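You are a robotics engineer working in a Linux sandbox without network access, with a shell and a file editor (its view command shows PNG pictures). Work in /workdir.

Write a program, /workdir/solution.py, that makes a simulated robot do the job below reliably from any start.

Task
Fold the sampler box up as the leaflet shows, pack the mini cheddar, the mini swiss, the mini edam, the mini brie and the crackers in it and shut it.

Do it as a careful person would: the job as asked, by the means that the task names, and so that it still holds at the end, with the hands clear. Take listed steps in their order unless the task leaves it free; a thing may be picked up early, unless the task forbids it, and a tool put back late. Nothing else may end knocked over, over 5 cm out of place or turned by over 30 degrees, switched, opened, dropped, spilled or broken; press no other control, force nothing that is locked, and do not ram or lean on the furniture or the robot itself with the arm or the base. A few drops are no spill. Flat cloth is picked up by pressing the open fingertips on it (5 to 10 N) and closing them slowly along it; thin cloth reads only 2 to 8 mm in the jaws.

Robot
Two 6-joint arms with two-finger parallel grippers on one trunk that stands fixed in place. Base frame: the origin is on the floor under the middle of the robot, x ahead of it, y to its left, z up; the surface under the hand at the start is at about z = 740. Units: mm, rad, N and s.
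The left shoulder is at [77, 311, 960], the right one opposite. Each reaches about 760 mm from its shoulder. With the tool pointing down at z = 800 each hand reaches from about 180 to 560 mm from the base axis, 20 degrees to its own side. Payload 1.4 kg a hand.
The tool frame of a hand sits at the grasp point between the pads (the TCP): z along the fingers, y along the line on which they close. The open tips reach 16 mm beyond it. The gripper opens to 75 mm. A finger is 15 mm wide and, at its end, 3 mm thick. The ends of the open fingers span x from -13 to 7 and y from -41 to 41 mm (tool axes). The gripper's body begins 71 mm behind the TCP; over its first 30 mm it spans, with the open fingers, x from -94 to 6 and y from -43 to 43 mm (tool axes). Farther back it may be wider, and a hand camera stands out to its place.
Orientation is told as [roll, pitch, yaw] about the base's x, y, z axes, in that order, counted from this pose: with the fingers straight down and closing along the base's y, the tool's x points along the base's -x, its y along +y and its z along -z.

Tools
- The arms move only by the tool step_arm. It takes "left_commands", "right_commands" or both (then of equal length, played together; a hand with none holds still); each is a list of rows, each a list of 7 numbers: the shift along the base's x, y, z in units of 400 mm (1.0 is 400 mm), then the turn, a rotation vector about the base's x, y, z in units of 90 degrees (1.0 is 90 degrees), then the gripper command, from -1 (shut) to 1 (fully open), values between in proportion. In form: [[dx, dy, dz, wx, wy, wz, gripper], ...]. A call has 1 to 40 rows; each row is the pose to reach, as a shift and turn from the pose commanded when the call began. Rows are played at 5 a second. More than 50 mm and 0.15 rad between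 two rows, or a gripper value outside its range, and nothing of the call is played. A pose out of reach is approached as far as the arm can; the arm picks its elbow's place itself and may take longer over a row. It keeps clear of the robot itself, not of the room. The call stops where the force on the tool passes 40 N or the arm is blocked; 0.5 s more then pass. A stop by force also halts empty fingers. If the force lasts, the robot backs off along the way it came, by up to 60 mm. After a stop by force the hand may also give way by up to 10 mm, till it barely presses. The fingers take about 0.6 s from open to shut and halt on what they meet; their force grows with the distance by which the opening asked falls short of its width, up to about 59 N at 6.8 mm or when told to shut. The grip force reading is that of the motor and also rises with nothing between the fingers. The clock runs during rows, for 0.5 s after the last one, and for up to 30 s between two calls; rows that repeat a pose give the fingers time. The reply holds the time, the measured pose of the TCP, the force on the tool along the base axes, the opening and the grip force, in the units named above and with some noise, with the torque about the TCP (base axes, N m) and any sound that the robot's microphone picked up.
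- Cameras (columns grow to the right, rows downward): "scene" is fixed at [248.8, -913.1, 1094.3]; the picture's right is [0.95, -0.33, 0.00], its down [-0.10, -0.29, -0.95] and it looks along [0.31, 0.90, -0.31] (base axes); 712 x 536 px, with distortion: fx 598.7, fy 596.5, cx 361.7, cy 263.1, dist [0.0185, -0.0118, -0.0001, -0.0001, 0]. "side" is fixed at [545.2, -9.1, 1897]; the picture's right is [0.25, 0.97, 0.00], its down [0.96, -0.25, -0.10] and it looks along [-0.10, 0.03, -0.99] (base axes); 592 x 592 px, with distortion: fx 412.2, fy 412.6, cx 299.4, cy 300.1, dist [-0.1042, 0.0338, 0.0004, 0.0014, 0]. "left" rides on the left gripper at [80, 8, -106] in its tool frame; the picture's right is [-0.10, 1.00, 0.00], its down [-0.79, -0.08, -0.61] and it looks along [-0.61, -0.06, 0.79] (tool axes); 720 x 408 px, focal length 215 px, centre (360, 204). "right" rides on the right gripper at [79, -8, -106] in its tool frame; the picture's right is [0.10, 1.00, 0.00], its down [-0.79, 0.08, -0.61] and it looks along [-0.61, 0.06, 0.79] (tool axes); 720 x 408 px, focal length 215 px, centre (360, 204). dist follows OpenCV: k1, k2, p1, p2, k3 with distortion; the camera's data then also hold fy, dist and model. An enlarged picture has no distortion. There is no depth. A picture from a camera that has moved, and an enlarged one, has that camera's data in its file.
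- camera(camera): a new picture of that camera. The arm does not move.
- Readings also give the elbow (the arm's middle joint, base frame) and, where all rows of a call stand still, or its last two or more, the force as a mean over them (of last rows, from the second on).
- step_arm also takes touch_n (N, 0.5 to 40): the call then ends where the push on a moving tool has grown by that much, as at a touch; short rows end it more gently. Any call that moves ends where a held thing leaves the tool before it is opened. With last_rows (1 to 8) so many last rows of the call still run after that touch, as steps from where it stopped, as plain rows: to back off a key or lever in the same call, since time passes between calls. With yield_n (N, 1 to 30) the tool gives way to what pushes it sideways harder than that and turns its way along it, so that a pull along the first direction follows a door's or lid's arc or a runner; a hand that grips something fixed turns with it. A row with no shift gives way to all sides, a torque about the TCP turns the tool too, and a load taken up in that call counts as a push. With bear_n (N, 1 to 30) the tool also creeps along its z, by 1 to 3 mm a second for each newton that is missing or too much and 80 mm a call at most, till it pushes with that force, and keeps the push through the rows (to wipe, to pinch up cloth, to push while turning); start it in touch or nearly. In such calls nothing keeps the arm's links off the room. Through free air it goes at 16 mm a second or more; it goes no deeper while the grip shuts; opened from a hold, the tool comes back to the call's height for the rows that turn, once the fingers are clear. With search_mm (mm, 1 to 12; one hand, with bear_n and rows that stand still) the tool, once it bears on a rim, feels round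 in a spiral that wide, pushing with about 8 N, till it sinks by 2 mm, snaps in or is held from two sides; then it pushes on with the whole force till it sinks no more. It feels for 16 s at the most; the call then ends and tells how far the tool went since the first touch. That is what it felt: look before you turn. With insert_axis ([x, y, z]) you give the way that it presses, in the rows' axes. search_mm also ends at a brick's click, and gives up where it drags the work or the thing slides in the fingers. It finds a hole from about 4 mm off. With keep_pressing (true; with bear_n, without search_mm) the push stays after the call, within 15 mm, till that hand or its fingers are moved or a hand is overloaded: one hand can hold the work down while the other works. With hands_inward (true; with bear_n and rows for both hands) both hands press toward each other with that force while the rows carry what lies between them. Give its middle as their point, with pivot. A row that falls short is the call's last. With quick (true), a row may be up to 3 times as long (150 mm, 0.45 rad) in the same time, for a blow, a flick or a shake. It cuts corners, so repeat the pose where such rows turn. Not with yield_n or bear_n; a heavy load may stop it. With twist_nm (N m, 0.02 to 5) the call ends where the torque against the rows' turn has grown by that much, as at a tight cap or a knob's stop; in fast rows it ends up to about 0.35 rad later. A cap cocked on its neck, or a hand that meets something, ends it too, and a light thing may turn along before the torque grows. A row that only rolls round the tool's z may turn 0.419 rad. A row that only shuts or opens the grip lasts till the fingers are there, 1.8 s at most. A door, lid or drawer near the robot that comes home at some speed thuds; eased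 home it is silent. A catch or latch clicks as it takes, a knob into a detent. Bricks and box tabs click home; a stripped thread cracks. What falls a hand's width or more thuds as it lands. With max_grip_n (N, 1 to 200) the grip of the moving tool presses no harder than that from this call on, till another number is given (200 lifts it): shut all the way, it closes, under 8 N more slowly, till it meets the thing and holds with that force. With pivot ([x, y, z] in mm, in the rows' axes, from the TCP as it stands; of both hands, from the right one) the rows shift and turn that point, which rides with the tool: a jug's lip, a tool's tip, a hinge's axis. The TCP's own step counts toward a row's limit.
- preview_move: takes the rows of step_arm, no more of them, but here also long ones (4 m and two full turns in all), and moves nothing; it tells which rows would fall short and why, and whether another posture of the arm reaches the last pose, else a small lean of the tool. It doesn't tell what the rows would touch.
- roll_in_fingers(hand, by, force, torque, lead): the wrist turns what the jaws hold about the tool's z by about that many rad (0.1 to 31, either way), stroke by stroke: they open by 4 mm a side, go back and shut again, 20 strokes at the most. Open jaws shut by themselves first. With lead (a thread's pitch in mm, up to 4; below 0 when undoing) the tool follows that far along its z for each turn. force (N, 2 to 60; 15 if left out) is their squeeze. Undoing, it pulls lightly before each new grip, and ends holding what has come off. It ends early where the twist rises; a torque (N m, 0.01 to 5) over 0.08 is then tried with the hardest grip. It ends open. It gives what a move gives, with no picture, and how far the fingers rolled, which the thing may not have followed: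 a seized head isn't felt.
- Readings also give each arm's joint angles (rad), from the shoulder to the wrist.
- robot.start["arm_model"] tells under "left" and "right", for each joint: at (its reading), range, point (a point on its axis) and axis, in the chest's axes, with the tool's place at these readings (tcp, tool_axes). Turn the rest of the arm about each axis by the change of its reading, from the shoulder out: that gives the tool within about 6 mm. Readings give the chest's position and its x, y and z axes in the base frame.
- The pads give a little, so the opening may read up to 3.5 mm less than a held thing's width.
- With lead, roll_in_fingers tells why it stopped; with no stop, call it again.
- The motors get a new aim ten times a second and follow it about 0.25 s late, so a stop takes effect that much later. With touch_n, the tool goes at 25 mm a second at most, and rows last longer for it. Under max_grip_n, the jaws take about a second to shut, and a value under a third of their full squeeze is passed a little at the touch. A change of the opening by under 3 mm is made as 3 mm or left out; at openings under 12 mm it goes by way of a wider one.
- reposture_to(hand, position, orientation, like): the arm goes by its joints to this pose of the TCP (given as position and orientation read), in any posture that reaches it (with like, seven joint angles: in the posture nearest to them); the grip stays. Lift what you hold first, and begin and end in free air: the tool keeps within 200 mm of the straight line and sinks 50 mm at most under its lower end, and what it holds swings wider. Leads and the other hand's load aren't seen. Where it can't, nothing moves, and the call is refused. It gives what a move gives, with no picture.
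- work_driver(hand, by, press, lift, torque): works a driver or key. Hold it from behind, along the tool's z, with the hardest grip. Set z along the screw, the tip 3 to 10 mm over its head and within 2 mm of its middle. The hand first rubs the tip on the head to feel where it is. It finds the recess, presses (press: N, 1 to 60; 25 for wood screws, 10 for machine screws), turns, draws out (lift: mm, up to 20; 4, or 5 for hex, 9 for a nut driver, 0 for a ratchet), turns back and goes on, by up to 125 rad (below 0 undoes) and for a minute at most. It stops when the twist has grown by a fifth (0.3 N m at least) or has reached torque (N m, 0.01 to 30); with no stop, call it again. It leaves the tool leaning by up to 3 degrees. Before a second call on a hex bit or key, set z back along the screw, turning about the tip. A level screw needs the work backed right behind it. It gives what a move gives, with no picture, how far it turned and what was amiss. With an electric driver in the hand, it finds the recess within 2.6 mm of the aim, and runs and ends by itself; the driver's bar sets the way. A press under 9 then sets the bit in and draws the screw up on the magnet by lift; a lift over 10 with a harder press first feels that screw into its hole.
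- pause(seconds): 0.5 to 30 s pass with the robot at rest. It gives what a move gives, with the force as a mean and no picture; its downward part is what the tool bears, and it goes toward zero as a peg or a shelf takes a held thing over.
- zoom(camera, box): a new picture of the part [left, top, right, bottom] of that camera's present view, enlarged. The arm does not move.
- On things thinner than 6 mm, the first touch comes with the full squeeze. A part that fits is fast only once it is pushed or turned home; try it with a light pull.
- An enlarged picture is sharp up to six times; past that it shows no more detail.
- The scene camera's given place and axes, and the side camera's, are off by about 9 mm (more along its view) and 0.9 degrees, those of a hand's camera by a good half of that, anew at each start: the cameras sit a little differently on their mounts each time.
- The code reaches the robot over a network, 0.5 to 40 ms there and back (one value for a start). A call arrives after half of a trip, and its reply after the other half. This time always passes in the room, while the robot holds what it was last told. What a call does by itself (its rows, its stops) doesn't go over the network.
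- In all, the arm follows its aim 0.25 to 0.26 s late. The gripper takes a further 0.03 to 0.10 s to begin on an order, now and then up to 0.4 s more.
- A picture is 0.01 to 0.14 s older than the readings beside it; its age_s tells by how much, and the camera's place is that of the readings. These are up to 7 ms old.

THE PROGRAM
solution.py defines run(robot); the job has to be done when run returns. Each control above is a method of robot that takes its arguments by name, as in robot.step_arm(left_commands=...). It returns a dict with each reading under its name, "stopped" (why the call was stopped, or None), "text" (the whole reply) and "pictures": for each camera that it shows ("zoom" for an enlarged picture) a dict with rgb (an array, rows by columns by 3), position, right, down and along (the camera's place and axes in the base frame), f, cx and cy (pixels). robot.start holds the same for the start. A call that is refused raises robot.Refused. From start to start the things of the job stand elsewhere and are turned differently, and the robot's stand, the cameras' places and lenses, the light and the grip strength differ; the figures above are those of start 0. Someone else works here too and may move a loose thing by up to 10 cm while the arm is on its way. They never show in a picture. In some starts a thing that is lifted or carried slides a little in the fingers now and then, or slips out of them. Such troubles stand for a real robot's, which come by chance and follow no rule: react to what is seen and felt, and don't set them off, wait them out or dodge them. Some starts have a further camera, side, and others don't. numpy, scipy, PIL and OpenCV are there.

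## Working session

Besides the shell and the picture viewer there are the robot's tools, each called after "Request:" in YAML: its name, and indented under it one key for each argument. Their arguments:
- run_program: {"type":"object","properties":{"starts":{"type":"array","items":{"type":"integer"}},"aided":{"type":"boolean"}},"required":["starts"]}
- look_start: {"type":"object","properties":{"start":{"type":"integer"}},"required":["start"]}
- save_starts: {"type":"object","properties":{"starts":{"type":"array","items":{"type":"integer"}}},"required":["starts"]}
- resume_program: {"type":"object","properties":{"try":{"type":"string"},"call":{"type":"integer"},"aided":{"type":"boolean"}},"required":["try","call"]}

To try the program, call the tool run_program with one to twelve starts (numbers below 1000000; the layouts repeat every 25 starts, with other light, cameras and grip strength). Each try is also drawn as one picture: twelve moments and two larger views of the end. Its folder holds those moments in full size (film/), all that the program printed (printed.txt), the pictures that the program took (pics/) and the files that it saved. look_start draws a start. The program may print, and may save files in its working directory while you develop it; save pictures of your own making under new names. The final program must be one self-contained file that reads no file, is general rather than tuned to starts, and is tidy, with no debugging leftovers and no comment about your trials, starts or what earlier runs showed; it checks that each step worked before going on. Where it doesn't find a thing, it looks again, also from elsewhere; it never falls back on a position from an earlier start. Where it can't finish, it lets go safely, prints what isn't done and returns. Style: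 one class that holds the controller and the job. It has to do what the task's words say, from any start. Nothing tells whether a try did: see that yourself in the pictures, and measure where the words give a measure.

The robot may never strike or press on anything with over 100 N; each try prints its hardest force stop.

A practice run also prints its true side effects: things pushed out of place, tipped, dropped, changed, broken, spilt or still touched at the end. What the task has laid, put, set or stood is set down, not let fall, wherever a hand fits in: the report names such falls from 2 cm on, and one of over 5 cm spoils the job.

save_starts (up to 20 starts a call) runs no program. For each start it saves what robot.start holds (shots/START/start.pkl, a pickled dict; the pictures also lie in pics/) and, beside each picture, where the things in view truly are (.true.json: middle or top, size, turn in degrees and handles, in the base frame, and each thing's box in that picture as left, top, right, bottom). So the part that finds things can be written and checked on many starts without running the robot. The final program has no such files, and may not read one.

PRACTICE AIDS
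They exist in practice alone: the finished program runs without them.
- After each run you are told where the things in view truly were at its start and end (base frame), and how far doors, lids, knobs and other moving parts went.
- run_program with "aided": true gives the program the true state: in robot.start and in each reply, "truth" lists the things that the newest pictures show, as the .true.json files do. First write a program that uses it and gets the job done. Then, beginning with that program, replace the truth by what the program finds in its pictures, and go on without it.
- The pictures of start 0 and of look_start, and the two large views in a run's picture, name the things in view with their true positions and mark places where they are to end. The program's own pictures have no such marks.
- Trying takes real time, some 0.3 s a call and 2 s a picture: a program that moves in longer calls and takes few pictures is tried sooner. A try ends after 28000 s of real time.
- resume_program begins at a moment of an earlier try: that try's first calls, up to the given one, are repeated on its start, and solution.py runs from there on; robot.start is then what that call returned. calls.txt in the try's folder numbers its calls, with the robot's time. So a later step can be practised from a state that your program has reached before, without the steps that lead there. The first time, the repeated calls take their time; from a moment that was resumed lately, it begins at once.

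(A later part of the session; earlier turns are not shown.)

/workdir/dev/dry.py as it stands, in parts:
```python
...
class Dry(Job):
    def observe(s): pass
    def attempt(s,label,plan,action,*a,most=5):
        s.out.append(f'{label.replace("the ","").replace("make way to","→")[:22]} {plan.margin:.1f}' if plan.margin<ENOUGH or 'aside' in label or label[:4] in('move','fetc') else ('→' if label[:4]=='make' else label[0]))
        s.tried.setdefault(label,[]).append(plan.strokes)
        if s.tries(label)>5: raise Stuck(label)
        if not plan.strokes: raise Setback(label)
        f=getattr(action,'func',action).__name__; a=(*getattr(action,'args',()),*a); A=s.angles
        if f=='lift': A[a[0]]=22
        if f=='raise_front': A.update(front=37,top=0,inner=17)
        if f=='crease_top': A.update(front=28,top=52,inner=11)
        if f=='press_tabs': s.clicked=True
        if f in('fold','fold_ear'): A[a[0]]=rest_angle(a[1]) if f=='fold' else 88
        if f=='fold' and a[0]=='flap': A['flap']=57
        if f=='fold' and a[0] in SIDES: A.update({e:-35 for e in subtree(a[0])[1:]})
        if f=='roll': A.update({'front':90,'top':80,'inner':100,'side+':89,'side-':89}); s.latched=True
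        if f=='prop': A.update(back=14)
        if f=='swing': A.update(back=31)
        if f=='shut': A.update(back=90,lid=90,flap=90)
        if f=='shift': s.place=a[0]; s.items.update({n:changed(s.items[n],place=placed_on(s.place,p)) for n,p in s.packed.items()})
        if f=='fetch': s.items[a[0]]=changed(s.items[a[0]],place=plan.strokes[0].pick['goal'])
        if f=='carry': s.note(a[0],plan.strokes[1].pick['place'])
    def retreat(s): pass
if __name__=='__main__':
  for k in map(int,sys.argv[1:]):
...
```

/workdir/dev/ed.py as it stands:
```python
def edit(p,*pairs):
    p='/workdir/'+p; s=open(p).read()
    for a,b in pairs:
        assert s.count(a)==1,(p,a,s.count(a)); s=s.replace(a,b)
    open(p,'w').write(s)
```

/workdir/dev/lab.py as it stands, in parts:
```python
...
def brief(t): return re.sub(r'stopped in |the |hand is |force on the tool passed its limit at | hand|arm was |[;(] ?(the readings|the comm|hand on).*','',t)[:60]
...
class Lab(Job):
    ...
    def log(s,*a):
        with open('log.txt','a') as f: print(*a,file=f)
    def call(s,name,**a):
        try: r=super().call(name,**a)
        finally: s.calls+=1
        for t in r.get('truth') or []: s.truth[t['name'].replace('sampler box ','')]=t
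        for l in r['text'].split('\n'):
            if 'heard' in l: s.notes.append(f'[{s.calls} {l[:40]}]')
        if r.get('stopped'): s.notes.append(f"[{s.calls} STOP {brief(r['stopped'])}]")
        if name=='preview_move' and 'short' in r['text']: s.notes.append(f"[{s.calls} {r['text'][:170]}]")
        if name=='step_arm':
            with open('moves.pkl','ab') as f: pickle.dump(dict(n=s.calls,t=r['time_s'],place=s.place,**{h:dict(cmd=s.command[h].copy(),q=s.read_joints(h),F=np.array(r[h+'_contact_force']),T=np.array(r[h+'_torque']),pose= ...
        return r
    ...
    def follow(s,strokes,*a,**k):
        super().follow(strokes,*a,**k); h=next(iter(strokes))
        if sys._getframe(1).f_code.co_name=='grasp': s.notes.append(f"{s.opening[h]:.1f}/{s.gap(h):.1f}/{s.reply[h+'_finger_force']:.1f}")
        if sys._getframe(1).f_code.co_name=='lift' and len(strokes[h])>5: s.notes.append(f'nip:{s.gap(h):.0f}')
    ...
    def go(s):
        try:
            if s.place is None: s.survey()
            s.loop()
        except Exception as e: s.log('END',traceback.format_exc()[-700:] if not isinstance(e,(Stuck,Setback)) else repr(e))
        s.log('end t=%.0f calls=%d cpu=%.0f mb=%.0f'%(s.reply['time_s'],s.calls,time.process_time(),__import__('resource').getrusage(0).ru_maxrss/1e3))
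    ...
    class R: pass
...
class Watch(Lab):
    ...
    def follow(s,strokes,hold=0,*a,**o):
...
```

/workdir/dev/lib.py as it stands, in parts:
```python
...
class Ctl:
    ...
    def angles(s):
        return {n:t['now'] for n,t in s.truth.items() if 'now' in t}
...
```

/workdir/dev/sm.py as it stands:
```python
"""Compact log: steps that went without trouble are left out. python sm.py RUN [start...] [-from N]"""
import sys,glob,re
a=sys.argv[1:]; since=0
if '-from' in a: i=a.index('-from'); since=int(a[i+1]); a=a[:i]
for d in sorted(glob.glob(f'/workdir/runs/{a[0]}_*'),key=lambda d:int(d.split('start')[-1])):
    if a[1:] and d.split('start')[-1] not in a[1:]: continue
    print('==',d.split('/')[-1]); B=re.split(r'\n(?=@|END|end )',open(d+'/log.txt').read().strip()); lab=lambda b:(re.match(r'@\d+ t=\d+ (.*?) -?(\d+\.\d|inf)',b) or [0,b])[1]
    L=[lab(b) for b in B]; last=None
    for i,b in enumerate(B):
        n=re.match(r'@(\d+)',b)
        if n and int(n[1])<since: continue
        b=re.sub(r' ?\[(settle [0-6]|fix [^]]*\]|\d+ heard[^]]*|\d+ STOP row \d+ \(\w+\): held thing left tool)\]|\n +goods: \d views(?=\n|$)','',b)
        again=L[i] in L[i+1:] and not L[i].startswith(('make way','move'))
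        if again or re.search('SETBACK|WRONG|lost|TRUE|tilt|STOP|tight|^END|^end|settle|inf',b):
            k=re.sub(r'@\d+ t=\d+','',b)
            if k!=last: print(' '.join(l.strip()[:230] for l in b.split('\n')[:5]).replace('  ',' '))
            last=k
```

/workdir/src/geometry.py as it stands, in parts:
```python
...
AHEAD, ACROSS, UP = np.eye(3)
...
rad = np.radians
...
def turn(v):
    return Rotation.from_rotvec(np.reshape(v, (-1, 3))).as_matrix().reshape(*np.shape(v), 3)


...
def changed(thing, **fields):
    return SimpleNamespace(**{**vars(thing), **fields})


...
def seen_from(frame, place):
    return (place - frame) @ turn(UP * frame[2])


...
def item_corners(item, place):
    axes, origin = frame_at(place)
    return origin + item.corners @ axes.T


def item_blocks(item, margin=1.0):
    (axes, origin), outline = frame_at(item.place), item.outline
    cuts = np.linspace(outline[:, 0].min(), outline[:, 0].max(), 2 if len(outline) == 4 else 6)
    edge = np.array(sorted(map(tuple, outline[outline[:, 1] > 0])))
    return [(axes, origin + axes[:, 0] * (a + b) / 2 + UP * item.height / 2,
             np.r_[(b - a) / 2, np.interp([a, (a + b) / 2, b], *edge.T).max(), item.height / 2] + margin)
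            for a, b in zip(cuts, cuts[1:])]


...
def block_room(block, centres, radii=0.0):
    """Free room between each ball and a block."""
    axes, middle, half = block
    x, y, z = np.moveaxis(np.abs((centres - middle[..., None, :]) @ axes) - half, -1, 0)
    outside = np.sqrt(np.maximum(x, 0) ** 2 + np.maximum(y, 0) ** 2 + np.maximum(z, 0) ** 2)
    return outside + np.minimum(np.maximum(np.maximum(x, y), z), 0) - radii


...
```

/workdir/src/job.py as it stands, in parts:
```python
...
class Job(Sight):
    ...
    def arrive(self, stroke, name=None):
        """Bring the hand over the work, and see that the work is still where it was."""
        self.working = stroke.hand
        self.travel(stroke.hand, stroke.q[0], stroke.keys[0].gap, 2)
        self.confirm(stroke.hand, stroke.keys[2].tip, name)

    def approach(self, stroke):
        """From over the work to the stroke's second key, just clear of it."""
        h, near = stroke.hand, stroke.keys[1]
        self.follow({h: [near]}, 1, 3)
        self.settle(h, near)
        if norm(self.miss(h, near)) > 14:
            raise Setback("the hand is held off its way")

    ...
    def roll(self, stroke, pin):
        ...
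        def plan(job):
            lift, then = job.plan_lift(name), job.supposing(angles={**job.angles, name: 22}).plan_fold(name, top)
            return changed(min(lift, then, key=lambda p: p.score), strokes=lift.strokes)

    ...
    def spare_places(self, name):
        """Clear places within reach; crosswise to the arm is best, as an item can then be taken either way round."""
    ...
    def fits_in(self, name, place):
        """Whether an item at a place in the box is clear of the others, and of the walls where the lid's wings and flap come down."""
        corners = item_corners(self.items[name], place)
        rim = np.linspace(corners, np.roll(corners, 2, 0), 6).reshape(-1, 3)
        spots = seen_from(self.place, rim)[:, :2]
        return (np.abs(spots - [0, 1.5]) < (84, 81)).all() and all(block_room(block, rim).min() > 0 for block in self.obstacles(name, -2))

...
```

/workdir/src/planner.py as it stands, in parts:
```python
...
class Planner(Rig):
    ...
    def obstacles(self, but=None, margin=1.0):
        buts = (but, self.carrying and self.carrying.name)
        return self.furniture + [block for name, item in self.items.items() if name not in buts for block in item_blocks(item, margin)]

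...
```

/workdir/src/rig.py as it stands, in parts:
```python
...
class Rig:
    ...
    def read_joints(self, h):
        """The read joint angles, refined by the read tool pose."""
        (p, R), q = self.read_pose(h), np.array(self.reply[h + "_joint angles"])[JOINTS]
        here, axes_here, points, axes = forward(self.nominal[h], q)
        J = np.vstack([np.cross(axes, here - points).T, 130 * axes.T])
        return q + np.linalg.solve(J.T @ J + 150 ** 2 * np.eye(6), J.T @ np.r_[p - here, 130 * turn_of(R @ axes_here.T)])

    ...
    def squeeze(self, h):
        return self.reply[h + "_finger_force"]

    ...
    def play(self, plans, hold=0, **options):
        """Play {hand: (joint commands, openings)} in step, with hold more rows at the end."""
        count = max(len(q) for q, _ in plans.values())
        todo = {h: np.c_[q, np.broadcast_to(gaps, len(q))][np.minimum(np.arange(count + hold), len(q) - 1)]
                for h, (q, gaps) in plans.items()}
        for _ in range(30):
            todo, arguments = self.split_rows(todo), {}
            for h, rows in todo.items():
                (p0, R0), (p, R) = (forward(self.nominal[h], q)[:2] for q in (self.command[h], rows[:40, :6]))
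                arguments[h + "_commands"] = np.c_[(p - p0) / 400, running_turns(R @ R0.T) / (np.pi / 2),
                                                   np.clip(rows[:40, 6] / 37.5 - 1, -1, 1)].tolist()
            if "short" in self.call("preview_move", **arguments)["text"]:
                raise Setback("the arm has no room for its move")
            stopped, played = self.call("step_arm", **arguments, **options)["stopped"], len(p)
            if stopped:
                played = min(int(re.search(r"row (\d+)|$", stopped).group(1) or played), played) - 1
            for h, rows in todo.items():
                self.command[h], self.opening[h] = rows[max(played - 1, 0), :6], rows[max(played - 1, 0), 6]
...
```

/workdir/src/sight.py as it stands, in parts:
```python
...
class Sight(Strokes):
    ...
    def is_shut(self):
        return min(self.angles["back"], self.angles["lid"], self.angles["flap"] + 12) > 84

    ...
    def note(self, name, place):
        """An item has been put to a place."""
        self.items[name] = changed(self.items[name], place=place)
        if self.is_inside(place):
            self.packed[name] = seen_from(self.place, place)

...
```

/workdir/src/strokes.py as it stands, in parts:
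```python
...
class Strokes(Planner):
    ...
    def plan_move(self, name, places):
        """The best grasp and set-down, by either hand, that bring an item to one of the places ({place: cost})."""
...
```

```bash
cd /workdir/dev; python sm.py 101 18 23 14 | cut -c1-330 | grep -v "no way to fetch"
```

```text
== 101_start14
@64 t=65 lift the side+ 2.4 r2.4 alo=0,fli=1,pit=15 -> (462,-7,165) off [-6.  2.  0.5] s+=14 nip:35 nip:49
@277 t=239 lift the side- 1.4 r3.3 alo=80,fli=-1,pit=15 -> (375,31,171) off [-9.  1.5 0.6] s-=9 nip:36 nip:35 nip:34 nip:35
@950 t=761 lift the inner wall 3.0 l1.7 alo=0,fli=1,pit=30 -> inner=10 nip:53 nip:48
@1238 t=970 roll the front wall 3.4 l2.2 alo=0,fli=1,lea=45,pit=0 | r2.0 spo=[-25__60],hea=192,pit=30 SETBACK 1302 held off its way roll/follow/follow -> front=51 inner=19 s+=84 fe+=92
@1318 t=1021 roll the front wall 2.6 l3.4 alo=25,fli=1,lea=40,pit=0 | r1.8 spo=[25_60],hea=168,pit=30 -> (420,95,179) off [ 0.8 -4. -0.2] front=90 inner=100 s-=88 top=80 [1388 STOP row 5 (right): blocked ]
@1557 t=1194 lift the wing+ 0.4 r1.5 alo=243,fli=1,pit=-15 -> (413,95,177) off [-6.  2. -1.1] nip:36 nip:6 nip:33 nip:27
@2166 t=1681 pack the edam 3.7 l4.6 pla=[561_233___1],gri=[__1__28_-14] | l1.2 pla=[440_-29___6],gri=[__1__28_-14] -> [settle 7] 42.0/46.5/8.5
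@2262 t=1757 move the brie 4.2 l4.3 pla=[628_352__-2],gri=[_-1__28_-14] | l3.8 pla=[559_335__-2],gri=[_-1__28_-14] SETBACK 2297 row 2 (left): held thing left tool pack/relocate/carry/set_down/travel/play 44.0/48.1/6.5 ->
@2438 t=1897 shut the lid 3.5 r1.2 alo=62,fli=-1,ske=0,lea=45,pit=20 | l3.2 til=38,spi=315,ske=0 | l1.1 alo=-50,fli=1,sla=36,pit=0 | r4.6 til=38,spi=180,ske=0 -> back=89 lid=89 flap=88 s+=90 be+=74 w+=79 be-=82 w-=70 TRUE be+=90 TRUE w+=88
end t=1991 calls=2586 cpu=217 mb=305
== 101_start18
@819 t=663 lift the inner wall 2.6 l1.0 alo=0,fli=1,pit=30 -> (445,116,181) off [-0.5 6.  0.3] inner=9 nip:57 nip:53
@1131 t=893 press the tabs home 4.5 l2.7 alo=0,fli=1,ske=0 ->
@1164 t=918 seat the tabs 4.5 l2.9 alo=0,fli=1,pit=0 SETBACK 1187 row 5 (left): 66 N seat_tabs/follow/follow/play [1187 STOP row 5 (left): 66 N ] ->
@1224 t=958 lift the wing- 1.8 r2.4 alo=312,fli=1,pit=0 -> w-=20 TRUE w-=13 nip:43 nip:42
@1768 t=1366 pack the crackers 4.1 r2.7 pla=[_534_-452___-2],gri=[1_0_0] | r1.3 pla=[360_-30___6],gri=[1_0_0] SETBACK 1801 crackers was missed pack/carry/grasp 41.1/42.8/0.0 40.7/40.8/0.1 40.3/40.8/0.1 39.9/39.8/0.0 39.5/39.8/0.0 66.0/66.0/0.2 ->
@1811 t=1403 pack the crackers 4.1 r2.4 pla=[_535_-452___-2],gri=[-1__0__0] | r1.3 pla=[360_-29___3],gri=[-1__0__0] SETBACK 1844 crackers was missed pack/carry/grasp [settle 8] 41.1/40.8/0.0 40.7/41.8/0.0 40.3/40.8/0.2 39.9/39.8/0.0 39.5/40.8/0.0 66.0/66.0/0.0 ->
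@1854 t=1437 pack the crackers 3.5 r2.3 pla=[_535_-452___-2],gri=[_1_15__0] | r1.3 pla=[360_-29___6],gri=[_1_15__0] SETBACK 1887 crackers was missed pack/carry/grasp 41.1/40.8/0.0 40.7/40.8/0.2 40.3/40.8/0.0 39.9/40.8/0.1 39.5/40.8/0.1 66.0/65.8/0.1 ->
@1897 t=1474 pack the crackers 3.9 r2.8 pla=[_535_-453___-2],gri=[-1_15__0] | r1.3 pla=[360_-29___3],gri=[-1_15__0] SETBACK 1930 crackers was missed pack/carry/grasp 41.1/41.6/0.1 40.7/40.8/0.1 40.3/40.8/0.1 39.9/39.6/0.1 39.5/40.8/0.0 66.0/65.6/0.0 ->
@1940 t=1507 pack the crackers 3.3 r1.4 pla=[_535_-453___-2],gri=[_1_28__0] | r1.3 pla=[360_-29___6],gri=[_1_28__0] SETBACK 1973 crackers was missed pack/carry/grasp [settle 8] 41.1/41.6/0.0 40.7/41.6/0.0 40.3/40.8/0.0 39.9/40.8/0.1 39.5/38.2/0.0 66.0/66.2/0.0 ->
@1983 t=1544 pack the crackers 3.7 r3.2 pla=[_537_-452___-2],gri=[-1_28__0] | r1.3 pla=[360_-29___3],gri=[-1_28__0] SETBACK 2014 crackers was missed pack/carry/grasp 41.1/42.4/0.1 40.7/41.4/0.5 40.3/40.4/0.0 39.9/41.4/0.1 39.5/40.4/0.4 66.0/66.2/0.1 ->
@2024 t=1576 pack the crackers 3.5 r2.9 pla=[_532_-452___-2],gri=[1_0_0] | r1.5 pla=[360_-29___6],gri=[1_0_0] SETBACK 2057 crackers was missed pack/carry/grasp [settle 9] 41.1/41.4/0.0 40.7/40.4/0.1 40.3/40.4/0.1 39.9/39.4/0.0 39.5/40.4/0.0 66.0/66.4/0.0 ->
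@2067 t=1612 pack the crackers 3.4 r2.3 pla=[_534_-453___-2],gri=[-1__0__0] | r1.3 pla=[359_-29___3],gri=[-1__0__0] SETBACK 2096 crackers was missed pack/carry/grasp 41.1/41.4/0.1 40.7/40.4/0.0 40.3/40.4/0.1 39.9/39.4/0.1 39.5/39.4/0.1 66.0/66.4/0.0 ->
@2106 t=1643 pack the crackers 3.2 r2.2 pla=[_532_-453___-2],gri=[_1_15__0] | r1.3 pla=[359_-29___6],gri=[_1_15__0] SETBACK 2139 crackers was missed pack/carry/grasp [settle 10] 41.1/42.4/0.0 40.7/41.4/0.0 40.3/40.4/0.0 39.9/39.4/0.1 39.5/39.4/0.1 66.0/66.4/0.0 ->
@2149 t=1679 pack the crackers 3.2 r3.1 pla=[_534_-452___-2],gri=[-1_15__0] | r1.3 pla=[359_-29___3],gri=[-1_15__0] SETBACK 2178 crackers was missed pack/carry/grasp 41.1/41.4/0.2 40.7/41.4/0.1 40.3/40.4/0.0 39.9/40.4/0.1 39.5/40.4/0.0 66.0/66.4/0.1 ->
@2188 t=1710 pack the crackers 3.0 r3.6 pla=[_533_-453___-2],gri=[-1_28__0] | r1.3 pla=[359_-29___3],gri=[-1_28__0] SETBACK 2221 crackers was missed pack/carry/grasp 41.1/41.4/0.0 40.7/40.4/0.0 40.3/41.4/0.1 39.9/41.4/0.1 39.5/38.4/0.0 66.0/66.4/0.1 ->
@2231 t=1744 pack the crackers 2.3 r2.9 pla=[_534_-453___-2],gri=[1_0_0] | r1.3 pla=[359__65___6],gri=[1_0_0] SETBACK 2264 crackers was missed pack/carry/grasp [settle 7] 41.1/41.4/0.1 40.7/41.4/0.1 40.3/40.4/0.1 39.9/40.4/0.1 39.5/39.6/0.0 66.0/66.4/0.1 ->
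END Stuck('pack the crackers')
end t=1780 calls=2280 cpu=142 mb=294
== 101_start23
@858 t=684 lift the inner wall 3.4 l1.4 alo=22,fli=1,pit=15 -> inner=10 nip:57 nip:53
@1047 t=823 roll the front wall 3.4 l1.7 alo=0,fli=1,lea=45,pit=0 | r1.7 spo=[_0_60],hea=216,pit=30 SETBACK 1113 held off its way roll/follow/follow -> front=51 inner=15 s+=84
@1231 t=946 press the tabs home 4.5 l3.0 alo=0,fli=1,ske=0 ->
@1978 t=1503 pack the edam 4.2 l3.2 pla=[458_484___2],gri=[_-1_-15_-14] | l1.9 pla=[362__65___3],gri=[_-1_-15_-14] -> 42.0/46.2/5.9
@2023 t=1539 pack the swiss 3.9 r2.5 pla=[_392_-457____1],gri=[_-1___0_-14] | r1.0 pla=[362__65___3],gri=[_-1___0_-14] -> 42.0/46.2/6.0 goods: 18 views edam lost swiss lost
@2064 t=1634 fetch the brie 3.2 l4.4 goa=[531_158___1],han=[45__0] -> goods: 18 views edam lost swiss lost brie off 173
@2117 t=1710 fetch the brie 3.1 l1.8 goa=[525_161___1],han=[35__0] -> goods: 18 views edam lost swiss lost
@2168 t=1788 pack the brie 4.0 l1.8 pla=[523_155___1],gri=[_-1___0_-14] | l1.1 pla=[361__67___3],gri=[_-1___0_-14] -> 44.0/48.0/7.4 goods: 18 views edam lost swiss lost brie lost mini edam tilt 180
@2241 t=1888 pack the cheddar 4.6 l5.4 pla=[388_416___2],gri=[-1__0__0] | l2.2 pla=[412__19___3],gri=[-1__0__0] -> 36.0/39.8/10.1 goods: 15 views WRONG brie [  8.3 -220.9 127.2] -> goods: WRONG brie [  8.3 -222.  127.2]
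@2339 t=1962 pack the edam 4.2 l2.0 pla=[378_209___2],gri=[_-1___0_-14] | l1.3 pla=[359__66___3],gri=[_-1___0_-14] -> 42.0/48.2/6.4 goods: WRONG edam [ 514. -141.8 125.1] WRONG brie [ 29.8 -80.6 73.2] mini edam tilt 180
@2380 t=1994 pack the swiss 3.0 l1.0 pla=[278_423__-2],gri=[-1_15_14] | l0.8 pla=[360_-30___3],gri=[-1_15_14] SETBACK 2417 row 5 (left): 47 N pack/carry/set_down/follow/follow/play 42.0/46.3/7.4 [2417 STOP row 5 (left): 47 N ] -> goods: swiss off 74 WRONG swiss [ 25.2 -68.  11.2] WRONG brie [ 29.8 -81.6 73.2]
@2509 t=2035 fetch the swiss -inf
END Stuck('fetch the swiss')
end t=2035 calls=2517 cpu=390 mb=418
```

```bash
cd /workdir/dev; python sm.py 101 13 15 19 20 3 | cut -c1-300 | grep -v "no way to f" | sed 's/goods: .*//' 
```

```text
== 101_start3
@189 t=177 move the swiss 4.4 r2.6 pla=[_294_-289___-1],gri=[_1__0_14] | r3.5 pla=[_314_-459___-2],gri=[_1__0_14] SETBACK 198 swiss has moved bring_box/set_aside/relocate/carry/arrive/confirm/confirm -> 
@676 t=595 fold the front ear+ 2.4 l1.1 lea=10,pit=15,fli=-1,ske=0 | r1.1 spo=[_0_20],hea=96,pit=0 -> s+=79 fe+=88 [settle 8]
@900 t=771 lift the inner wall 2.6 l1.0 alo=0,fli=1,pit=30 -> (447,113,180) off [-0.5 4.3 0.5] inner=9 nip:55 nip:52
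@980 t=836 make way to lift the inner wall 4.2 l3.4 alo=0,fli=-1,pit=15 -> inner=4 TRUE inner=11
@1934 t=1597 pack the edam 4.2 l2.7 pla=[549_215__-2],gri=[-1__0_14] | l1.5 pla=[359_-30___3],gri=[-1__0_14] -> 42.0/46.4/5.7 
@1981 t=1705 pack the swiss 4.2 r2.6 pla=[_313_-458____1],gri=[_-1___0_-14] | r1.3 pla=[358__68___3],gri=[_-1___0_-14] -> 42.0/46.4/7.1 
@2052 t=1820 pack the brie 4.1 l2.9 pla=[532_456___2],gri=[_-1_-15_-14] | l1.6 pla=[358__67___3],gri=[_-1_-15_-14] -> 44.0/48.3/7.6 
@2123 t=1935 pack the cheddar 4.0 l4.5 pla=[409_417__-1],gri=[1_0_0] | l1.1 pla=[411__19___6],gri=[1_0_0] -> 36.0/39.8/10.6 
@2294 t=2340 shut the lid 2.8 r2.0 alo=-62,fli=-1,ske=0,lea=55,pit=20 | l4.6 til=38,spi=315,ske=0 | l1.1 alo=25,fli=1,sla=36,pit=30 | r4.1 til=38,spi=180,ske=0 -> back=88 lid=94 flap=92 be+=76 w+=83 be-=78 w-=60 TRUE be+=90 TRUE be-=90
end t=2428 calls=2454 cpu=653 mb=421
== 101_start13
@287 t=258 fold the side- 1.1 l1.6 alo=-40,fli=1,ske=0,lea=15,pit=30 | r1.5 spo=[20_70],hea=24,pit=0 -> s-=80 fe-=-13 be-=-12 [settle 7]
@478 t=398 fold the back ear- 2.4 r1.0 lea=0,pit=-15,fli=1,ske=15 | l2.1 spo=[_50_115],hea=24,pit=15 -> be-=86
@862 t=675 lift the inner wall 2.4 l0.9 alo=0,fli=1,pit=30 -> inner=8 nip:38 nip:48
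@936 t=735 lift the inner wall 1.4 l1.5 alo=0,fli=1,pit=30 -> inner=13 nip:47 nip:47
@1208 t=942 roll the front wall 3.4 l2.1 alo=0,fli=1,lea=45,pit=0 | r2.0 spo=[-25__60],hea=192,pit=30 SETBACK 1298 row 2 (right): 40 N roll/follow/follow/play [1298 STOP row 2 (right): 40 N ] -> (428,98,179) off [ 1.2 -2.5 -0.3] front=49 inner=56 be-=68 top=56
@1460 t=1116 roll the front wall 2.6 l4.0 alo=25,fli=1,lea=40,pit=0 | r2.0 spo=[25_60],hea=168,pit=30 SETBACK 1514 held off its way roll/follow/follow -> inner=52
@1825 t=1376 fold the wing+ 0.6 r0.9 alo=312,fli=1,ske=0,lea=15,pit=30 | l2.0 spo=[-20_216],hea=48,pit=30 SETBACK 1895 held off its way fold/follow/follow -> w+=66
@2304 t=1721 fetch the edam 4.5 l4.7 goa=[421_430__-1],han=[12_90] -> [settle 7]
@2378 t=1781 pack the swiss 4.1 r5.8 pla=[_409_-426___-3],gri=[-1__0_14] | r1.2 pla=[356_-26___3],gri=[-1__0_14] -> 42.0/46.1/7.3 
@2417 t=1875 move the brie 2.6 l0.9 pla=[725_207__-3],gri=[_-1__47_-14] | l2.0 pla=[559_335__-2],gri=[_-1__47_-14] -> 44.0/49.0/10.1 
@2490 t=1961 pack the brie 4.2 l3.2 pla=[561_336__-2],gri=[-1__0_14] | l1.5 pla=[356_-26___3],gri=[-1__0_14] -> (383,5,180) off [-14.5 -19.  0. ] be+=82 44.0/48.2/7.1 
@2561 t=2076 make way to pack 4.5 r2.5 alo=0,fli=1,pit=30 -> 
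@2628 t=2174 pack the cheddar 4.7 l2.7 pla=[536_454__-1],gri=[1_0_0] | l2.3 pla=[411__20___6],gri=[1_0_0] -> 36.0/40.0/5.1 
@2761 t=2497 shut the lid 3.2 r2.1 alo=-62,fli=-1,ske=0,lea=55,pit=20 | l4.6 til=38,spi=315,ske=0 | l1.4 alo=50,fli=1,sla=36,pit=15 | r3.4 til=38,spi=180,ske=0 -> back=90 lid=92 flap=64 w+=83 be-=84 w-=64 TRUE flap=87 TRUE be+=90 TRUE w+=91
@2931 t=2589 shut the lid -inf SETBACK 2935 no way to shut lid -> TRUE flap=87 TRUE w+=91
@2935 t=2589 shut the lid -inf SETBACK 2939 no way to shut lid -> flap=68 TRUE flap=87 TRUE w+=91
@2939 t=2589 shut the lid 3.9 r5.1 til=48,spi=225,ske=0 | l2.9 til=28,spi=270,ske=0 | l2.2 alo=0,fli=1,sla=45,pit=0 | r3.8 til=28,spi=135,ske=0 -> (402,63,182) off [ 1.5 41.  2.5] flap=81 TRUE w+=91
end t=2710 calls=3117 cpu=571 mb=415
== 101_start15
survey t=64 (305,70,157) errors 14 2.2 table 154.0 -> w+=104 
@919 t=731 fold the back ear- 2.7 r1.0 lea=10,pit=30,fli=-1,ske=0 | l1.2 spo=[_50_115],hea=24,pit=30 -> s-=80 be-=87 [settle 7]
@1034 t=814 lift the inner wall 3.1 l1.9 alo=0,fli=1,pit=30 -> inner=9 nip:53 nip:48
@1316 t=1022 roll the front wall 3.5 l2.2 alo=0,fli=1,lea=45,pit=0 | r2.0 spo=[-25__60],hea=192,pit=30 SETBACK 1382 held off its way roll/follow/follow [settle 7] -> front=52 inner=18
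@1535 t=1164 seat the tabs 4.5 l3.2 alo=0,fli=1,pit=0 SETBACK 1560 row 7 (left): 46 N seat_tabs/follow/follow/play [1560 STOP row 7 (left): 46 N ] -> 
@1726 t=1314 lift the wing+ 1.1 r2.2 alo=266,fli=-1,pit=0 -> (408,64,188) off [-2.8 -5.5 -2.1] TRUE w-=91 nip:26 nip:23 nip:6 nip:0
@2102 t=1636 fold the back wall 3.6 r2.0 alo=0,fli=-1,ske=0,lea=45,pit=0 | l1.4 spo=[__0_-50],hea=0,pit=30 -> back=32 w+=72 TRUE w+=87
@2168 t=1682 make way to pack 4.8 l4.1 alo=0,fli=1,pit=0 -> TRUE w+=87
@2275 t=1772 pack the swiss 4.0 r4.4 pla=[_461_-484____1],gri=[-1__0_14] | r1.0 pla=[360_-27___3],gri=[-1__0_14] -> 42.0/46.4/5.6 
@2320 t=1886 move the brie 1.7 l0.6 pla=[643_244___2],gri=[-1_47_14] | l2.0 pla=[559_274___2],gri=[-1_47_14] SETBACK 2367 held off its way pack/relocate/carry/approach/approach [settle 18] -> 
@2377 t=1984 fetch the brie 4.0 l3.1 goa=[552_251___2],han=[25_45] -> 
@2430 t=2068 pack the brie 3.6 l2.8 pla=[550_247___2],gri=[__1__28_-14] | l1.1 pla=[441_-27___6],gri=[__1__28_-14] -> 44.0/48.4/7.9 
@2503 t=2189 pack the cheddar 3.1 l0.8 pla=[258_322__-1],gri=[_1_15__0] | l1.0 pla=[411__21___6],gri=[_1_15__0] -> 36.0/40.0/7.5 
@2910 t=3142 fetch the swiss -inf
END Stuck('fetch the swiss')
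end t=3142 calls=2944 cpu=1136 mb=424
== 101_start19
survey t=66 (507,-7,156) errors 13 3.3 table 254.0 -> w-=7 TRUE w-=0
@269 t=254 fold the side- 1.2 r2.2 alo=40,fli=-1,ske=0,lea=15,pit=30 | l1.4 spo=[_20_-70],hea=144,pit=0 -> s-=86 fe-=-33 be-=-35 [settle 10]
@353 t=317 make way to fold the back ear- 4.5 r3.6 alo=40,fli=-1,pit=30 -> w-=0 [settle 7]
@862 t=669 make way to lift the inner wall 4.6 r3.9 alo=40,fli=1,pit=15 -> (448,146,180) off [ 2. -3.5 -0.4] TRUE (451,149,179)
@897 t=695 move the edam 4.7 l3.8 pla=[411_417__-1],gri=[__1___0_-14] | l3.5 pla=[395_457__-1],gri=[__1___0_-14] -> TRUE (451,149,179) 42.0/46.4/6.5
@938 t=724 lift the inner wall 2.7 l1.1 alo=0,fli=1,pit=30 -> (446,150,180) off [-2.  3.5 0.9] inner=8 nip:57 nip:53
@1076 t=831 raise the front wall 3.8 l3.1 alo=15,fli=1,lea=35,pit=0 | r2.8 spo=[25_40],hea=168,pit=30 -> front=34 inner=19 top=5 
@1552 t=1200 fold the wing+ 0.9 r0.9 alo=312,fli=1,ske=0,lea=28,pit=30 | l1.6 spo=[-20_216],hea=48,pit=30 SETBACK 1620 held off its way fold/follow/follow -> w+=60
@1671 t=1297 fold the wing+ 1.3 l0.9 alo=220,fli=-1,ske=0,lea=28,pit=30 | r2.2 spo=[-20_321],hea=168,pit=30 -> w+=93 [1729 STOP row 3 (left): blocked ] [1733 STOP row 3 (left): blocked ]
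@2045 t=1568 make way to pack 4.8 l4.2 alo=0,fli=1,pit=0 -> TRUE w-=96
@2072 t=1586 pack the crackers 4.1 r4.9 pla=[_476_-565____0],gri=[_1_15__0] | r1.7 pla=[358_-28___6],gri=[_1_15__0] -> TRUE w-=96 41.1/41.0/5.7
@2119 t=1624 pack the edam 4.3 l4.2 pla=[393_459__-1],gri=[_-1_-15_-14] | l2.0 pla=[360__67___3],gri=[_-1_-15_-14] -> TRUE w-=96 42.0/46.1/7.3
@2166 t=1664 pack the swiss 4.2 r1.9 pla=[_326_-477___-3],gri=[_-1___0_-14] | r1.3 pla=[360__67___3],gri=[_-1___0_-14] -> TRUE w-=96 42.0/46.4/5.9 
@2213 t=1772 move the brie 3.9 l2.3 pla=[661_248__-1],gri=[_1_38_14] | l3.9 pla=[559_274__-2],gri=[_1_38_14] -> w-=95 44.0/48.2/7.3 
@2626 t=2612 fetch the edam -inf
END Stuck('fetch the edam')
end t=2612 calls=2660 cpu=829 mb=419
== 101_start20
@612 t=517 fold the back ear+ 1.9 r0.9 lea=10,pit=30,fli=1,ske=0 | l0.9 spo=[__0_-20],hea=96,pit=0 -> s+=82 be+=87 [settle 8]
@803 t=647 lift the inner wall 2.6 l1.1 alo=0,fli=1,pit=30 -> inner=8 nip:56 nip:50
@984 t=778 crease the wall's top 3.6 l1.9 alo=15,fli=1,pit=15 -> (429,100,180) off [ 0. -11.3 -0.5] front=27 fe-=92 top=50 TRUE fe-=86
@1258 t=966 fold the wing- 2.0 r1.0 alo=243,fli=1,ske=0,lea=5,pit=0 | l1.2 spo=[_55_216],hea=288,pit=-15 -> w-=86
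@1338 t=1023 make way to lift the wing+ 4.8 l3.9 alo=0,fli=1,pit=0 -> TRUE w-=89
@1912 t=1469 fetch the edam 3.5 l4.6 goa=[529_313___2],han=[35__0] -> 
@1939 t=1494 pack the edam 4.3 l4.0 pla=[529_323___2],gri=[_-1_-15_-14] | l2.0 pla=[360__67___3],gri=[_-1_-15_-14] -> w-=106 TRUE w-=100 42.0/46.2/8.3
@1986 t=1530 pack the swiss 3.9 r5.8 pla=[_394_-457___-2],gri=[_-1___0_-14] | r1.0 pla=[360__66___3],gri=[_-1___0_-14] -> w-=102 42.0/46.2/6.4 
@2029 t=1626 move the brie 4.1 l3.0 pla=[572_526___2],gri=[-1_28_14] | l3.8 pla=[551_396___2],gri=[-1_28_14] -> 44.0/48.0/4.7 
@2102 t=1704 pack the brie 3.8 l2.0 pla=[546_397___2],gri=[_-1__15_-14] | l1.0 pla=[359_-28___3],gri=[_-1__15_-14] -> 44.0/48.2/6.1 
@2173 t=1802 pack the cheddar 4.6 l3.8 pla=[471_523___2],gri=[-1__0__0] | l2.3 pla=[411__20___3],gri=[-1__0__0] -> 36.0/39.8/5.6 
@2546 t=2579 fetch the edam -inf
END Stuck('fetch the edam')
end t=2579 calls=2580 cpu=825 mb=415
```

```bash
cd /workdir/dev; grep -n -A2 "crackers" ../runs/101_start18/log.txt | head -14 | cut -c1-300; echo; grep -h -A1 "the crackers" ../runs/101_start*/log.txt | grep -o "4[01]\.[0-9]/.*" | cut -c1-100 | grep -v "66.0/"; grep -h "crack\]" ../runs/101_start*/log.txt | cut -c1-200
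```

```text
7:@191 t=174 move the crackers 4.6 r3.5 pla=[_537_-359___-2],gri=[1_0_0] | r2.5 pla=[_536_-455___-2],gri=[1_0_0]
8-   -> [206 STOP row 10 (right): held thing left tool] 41.1/41.2/6.5
9-@230 t=216 make way to lift the side- 4.8 l3.4 alo=40,fli=-1,pit=0
--
66:@1768 t=1366 pack the crackers 4.1 r2.7 pla=[_534_-452___-2],gri=[1_0_0] | r1.3 pla=[360_-30___6],gri=[1_0_0]
67:   SETBACK 1801 crackers was missed pack/carry/grasp [settle 5] 41.1/42.8/0.0 [1793 heard: crack] 40.7/40.8/0.1 40.3/40.8/0.1 39.9/39.8/0.0 39.5/39.8/0.0 66.0/66.0/0.2
68-   ->
69:@1811 t=1403 pack the crackers 4.1 r2.4 pla=[_535_-452___-2],gri=[-1__0__0] | r1.3 pla=[360_-29___3],gri=[-1__0__0]
70:   SETBACK 1844 crackers was missed pack/carry/grasp [settle 8] 41.1/40.8/0.0 40.7/41.8/0.0 40.3/40.8/0.2 39.9/39.8/0.0 39.5/40.8/0.0 66.0/66.0/0.0
71-   ->
72:@1854 t=1437 pack the crackers 3.5 r2.3 pla=[_535_-452___-2],gri=[_1_15__0] | r1.3 pla=[360_-29___6],gri=[_1_15__0]
73:   SETBACK 1887 crackers was missed pack/carry/grasp 41.1/40.8/0.0 40.7/40.8/0.2 40.3/40.8/0.0 39.9/40.8/0.1 39.5/40.8/0.1 66.0/65.8/0.1
74-   ->
75:@1897 t=1474 pack the crackers 3.9 r2.8 pla=[_535_-453___-2],gri=[-1_15__0] | r1.3 pla=[360_-29___3],gri=[-1_15__0]

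41.1/40.3/9.2
41.1/40.7/7.9
41.1/42.6/0.1 40.7/40.7/6.5
41.1/41.2/6.5
41.1/41.0/5.7
41.1/41.6/2.4
41.1/41.3/3.2
41.1/40.2/8.5
41.1/41.4/2.5
41.1/41.3/3.7
41.1/40.8/4.6
   SETBACK 1801 crackers was missed pack/carry/grasp [settle 5] 41.1/42.8/0.0 [1793 heard: crack] 40.7/40.8/0.1 40.3/40.8/0.1 39.9/39.8/0.0 39.5/39.8/0.0 66.0/66.0/0.2
```

```bash
cd /workdir/dev; cat > e1.py <<'E'
from ed import edit
edit('src/geometry.py',
('''def item_blocks(item, margin=1.0):''','''def overlap(first, second):
    """The area that two items share, seen from above."""
    outlines = (cv2.convexHull(item_corners(item, item.place)[:, :2].astype(np.float32)) for item in (first, second))
    return cv2.intersectConvexConvex(*outlines)[0]


def item_blocks(item, margin=1.0):'''))
edit('src/job.py',
('''        corners = item_corners(self.items[name], place)
        rim = np.linspace(corners, np.roll(corners, 2, 0), 6).reshape(-1, 3)
        spots = seen_from(self.place, rim)[:, :2]
        return (np.abs(spots - [0, 1.5]) < (84, 81)).all() and all(block_room(block, rim).min() > 0 for block in self.obstacles(name, -2))''',
'''        item = changed(self.items[name], place=place)
        spots = seen_from(self.place, item_corners(item, place))[:, :2]
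        return (np.abs(spots - [0, 1.5]) < (84, 81)).all() and all(overlap(item, other) < 30 for other in self.items.values() if other.name != name)'''))
edit('src/sight.py',
('''min(self.angles["back"], self.angles["lid"], self.angles["flap"] + 12) > 84''','''min(self.angles["back"], self.angles["lid"]) > 84'''))
edit('dev/dry.py',
('''        if f=='carry': s.note(a[0],plan.strokes[1].pick['place'])''','''        if f=='carry':
            s.note(a[0],plan.strokes[1].pick['place'])
            assert all(overlap(p,q)<30 for p,q in combinations(s.items.values(),2)),'stacked' '''))
E
python e1.py; cat > ../solution.py <<'E'
import sys; sys.path.insert(0,'/workdir/dev')
from lab import *
S=int(os.getcwd().split('start')[-1])
CAP,ASK=[(2,0),(3,0),(4,0),(1,0),(2,39.5),(3,40),(200,41.3),(2,0),(3,0),(5,0)][S//25]
class Grip(Lab):
    def rows(s,h,gap,n,**o):
        t=s.reply['time_s']; r=s.call('step_arm',**{h+'_commands':[[0]*6+[gap/37.5-1]]*n},**o); s.opening[h]=gap
        if r['stopped']: s.command[h]=s.read_joints(h)
        return f"{s.reply['time_s']-t:.1f}s {s.gap(h):.1f}/{s.squeeze(h):.1f}"+(' CRACK' if 'crack' in r['text'] else '')+(' stop' if r['stopped'] else '')
    def work(s):
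        s.mark=s.calls; s.observe(); h='right'
        s.rows(h,75,2,max_grip_n=200); s.log('free',CAP,*[s.rows(h,0,1,max_grip_n=CAP) for _ in range(5)]); s.rows(h,75,3,max_grip_n=200)
        name='crackers'; pick,put=s.plan_move(name,s.spare_places(name)).strokes
        h,(over,near,down)=pick.hand,pick.keys
        s.arrive(pick,name); s.approach(pick); s.follow({h:[down]},1,4); out=[]
        for i in range(70):
            k=changed(down,tip=down.tip+down.R[:,1]*s.chance.uniform(-3,3),R=turn(UP*rad(s.chance.uniform(-3,3)))@down.R,opening=55)
            s.follow({h:[k]},1,max_grip_n=200)
            if CAP==200: s.rows(h,45.3,2)
            o=[]
            for _ in range(4):
                o.append(s.rows(h,ASK,2,max_grip_n=CAP))
                if s.squeeze(h)>.8 or 'CRACK' in o[-1] or CAP==200: break
            o.append(s.rows(h,ASK,2,max_grip_n=3.5 if CAP==1 else CAP))
            s.log(i,*o)
            if 'CRACK' in ''.join(o): break
            s.rows(h,55,2,max_grip_n=200)
        return False
def run(robot):
    Grip(robot).go()
E
timeout 550 python dry.py 3 21 2>&1 | tail -5
```

```text
3 64s 37 l f [move swiss 2.7] [move cheddar 5.0] → l f → f f → f f [move brie 2.8] → l → r c r p l f l f l f r f → p [move edam 3.2] p [pack swiss 0.7] [pack brie 0.7] p s
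21 58s 38 l f [move swiss 5.8] → l f → f f → f f → l → r c r p l f l f l f r f → [move crackers 2.0] p [move edam 3.0] p [pack swiss 0.7] [fetch brie 4.6] [fetch brie 4.3] [pack brie 0.7] p s
```

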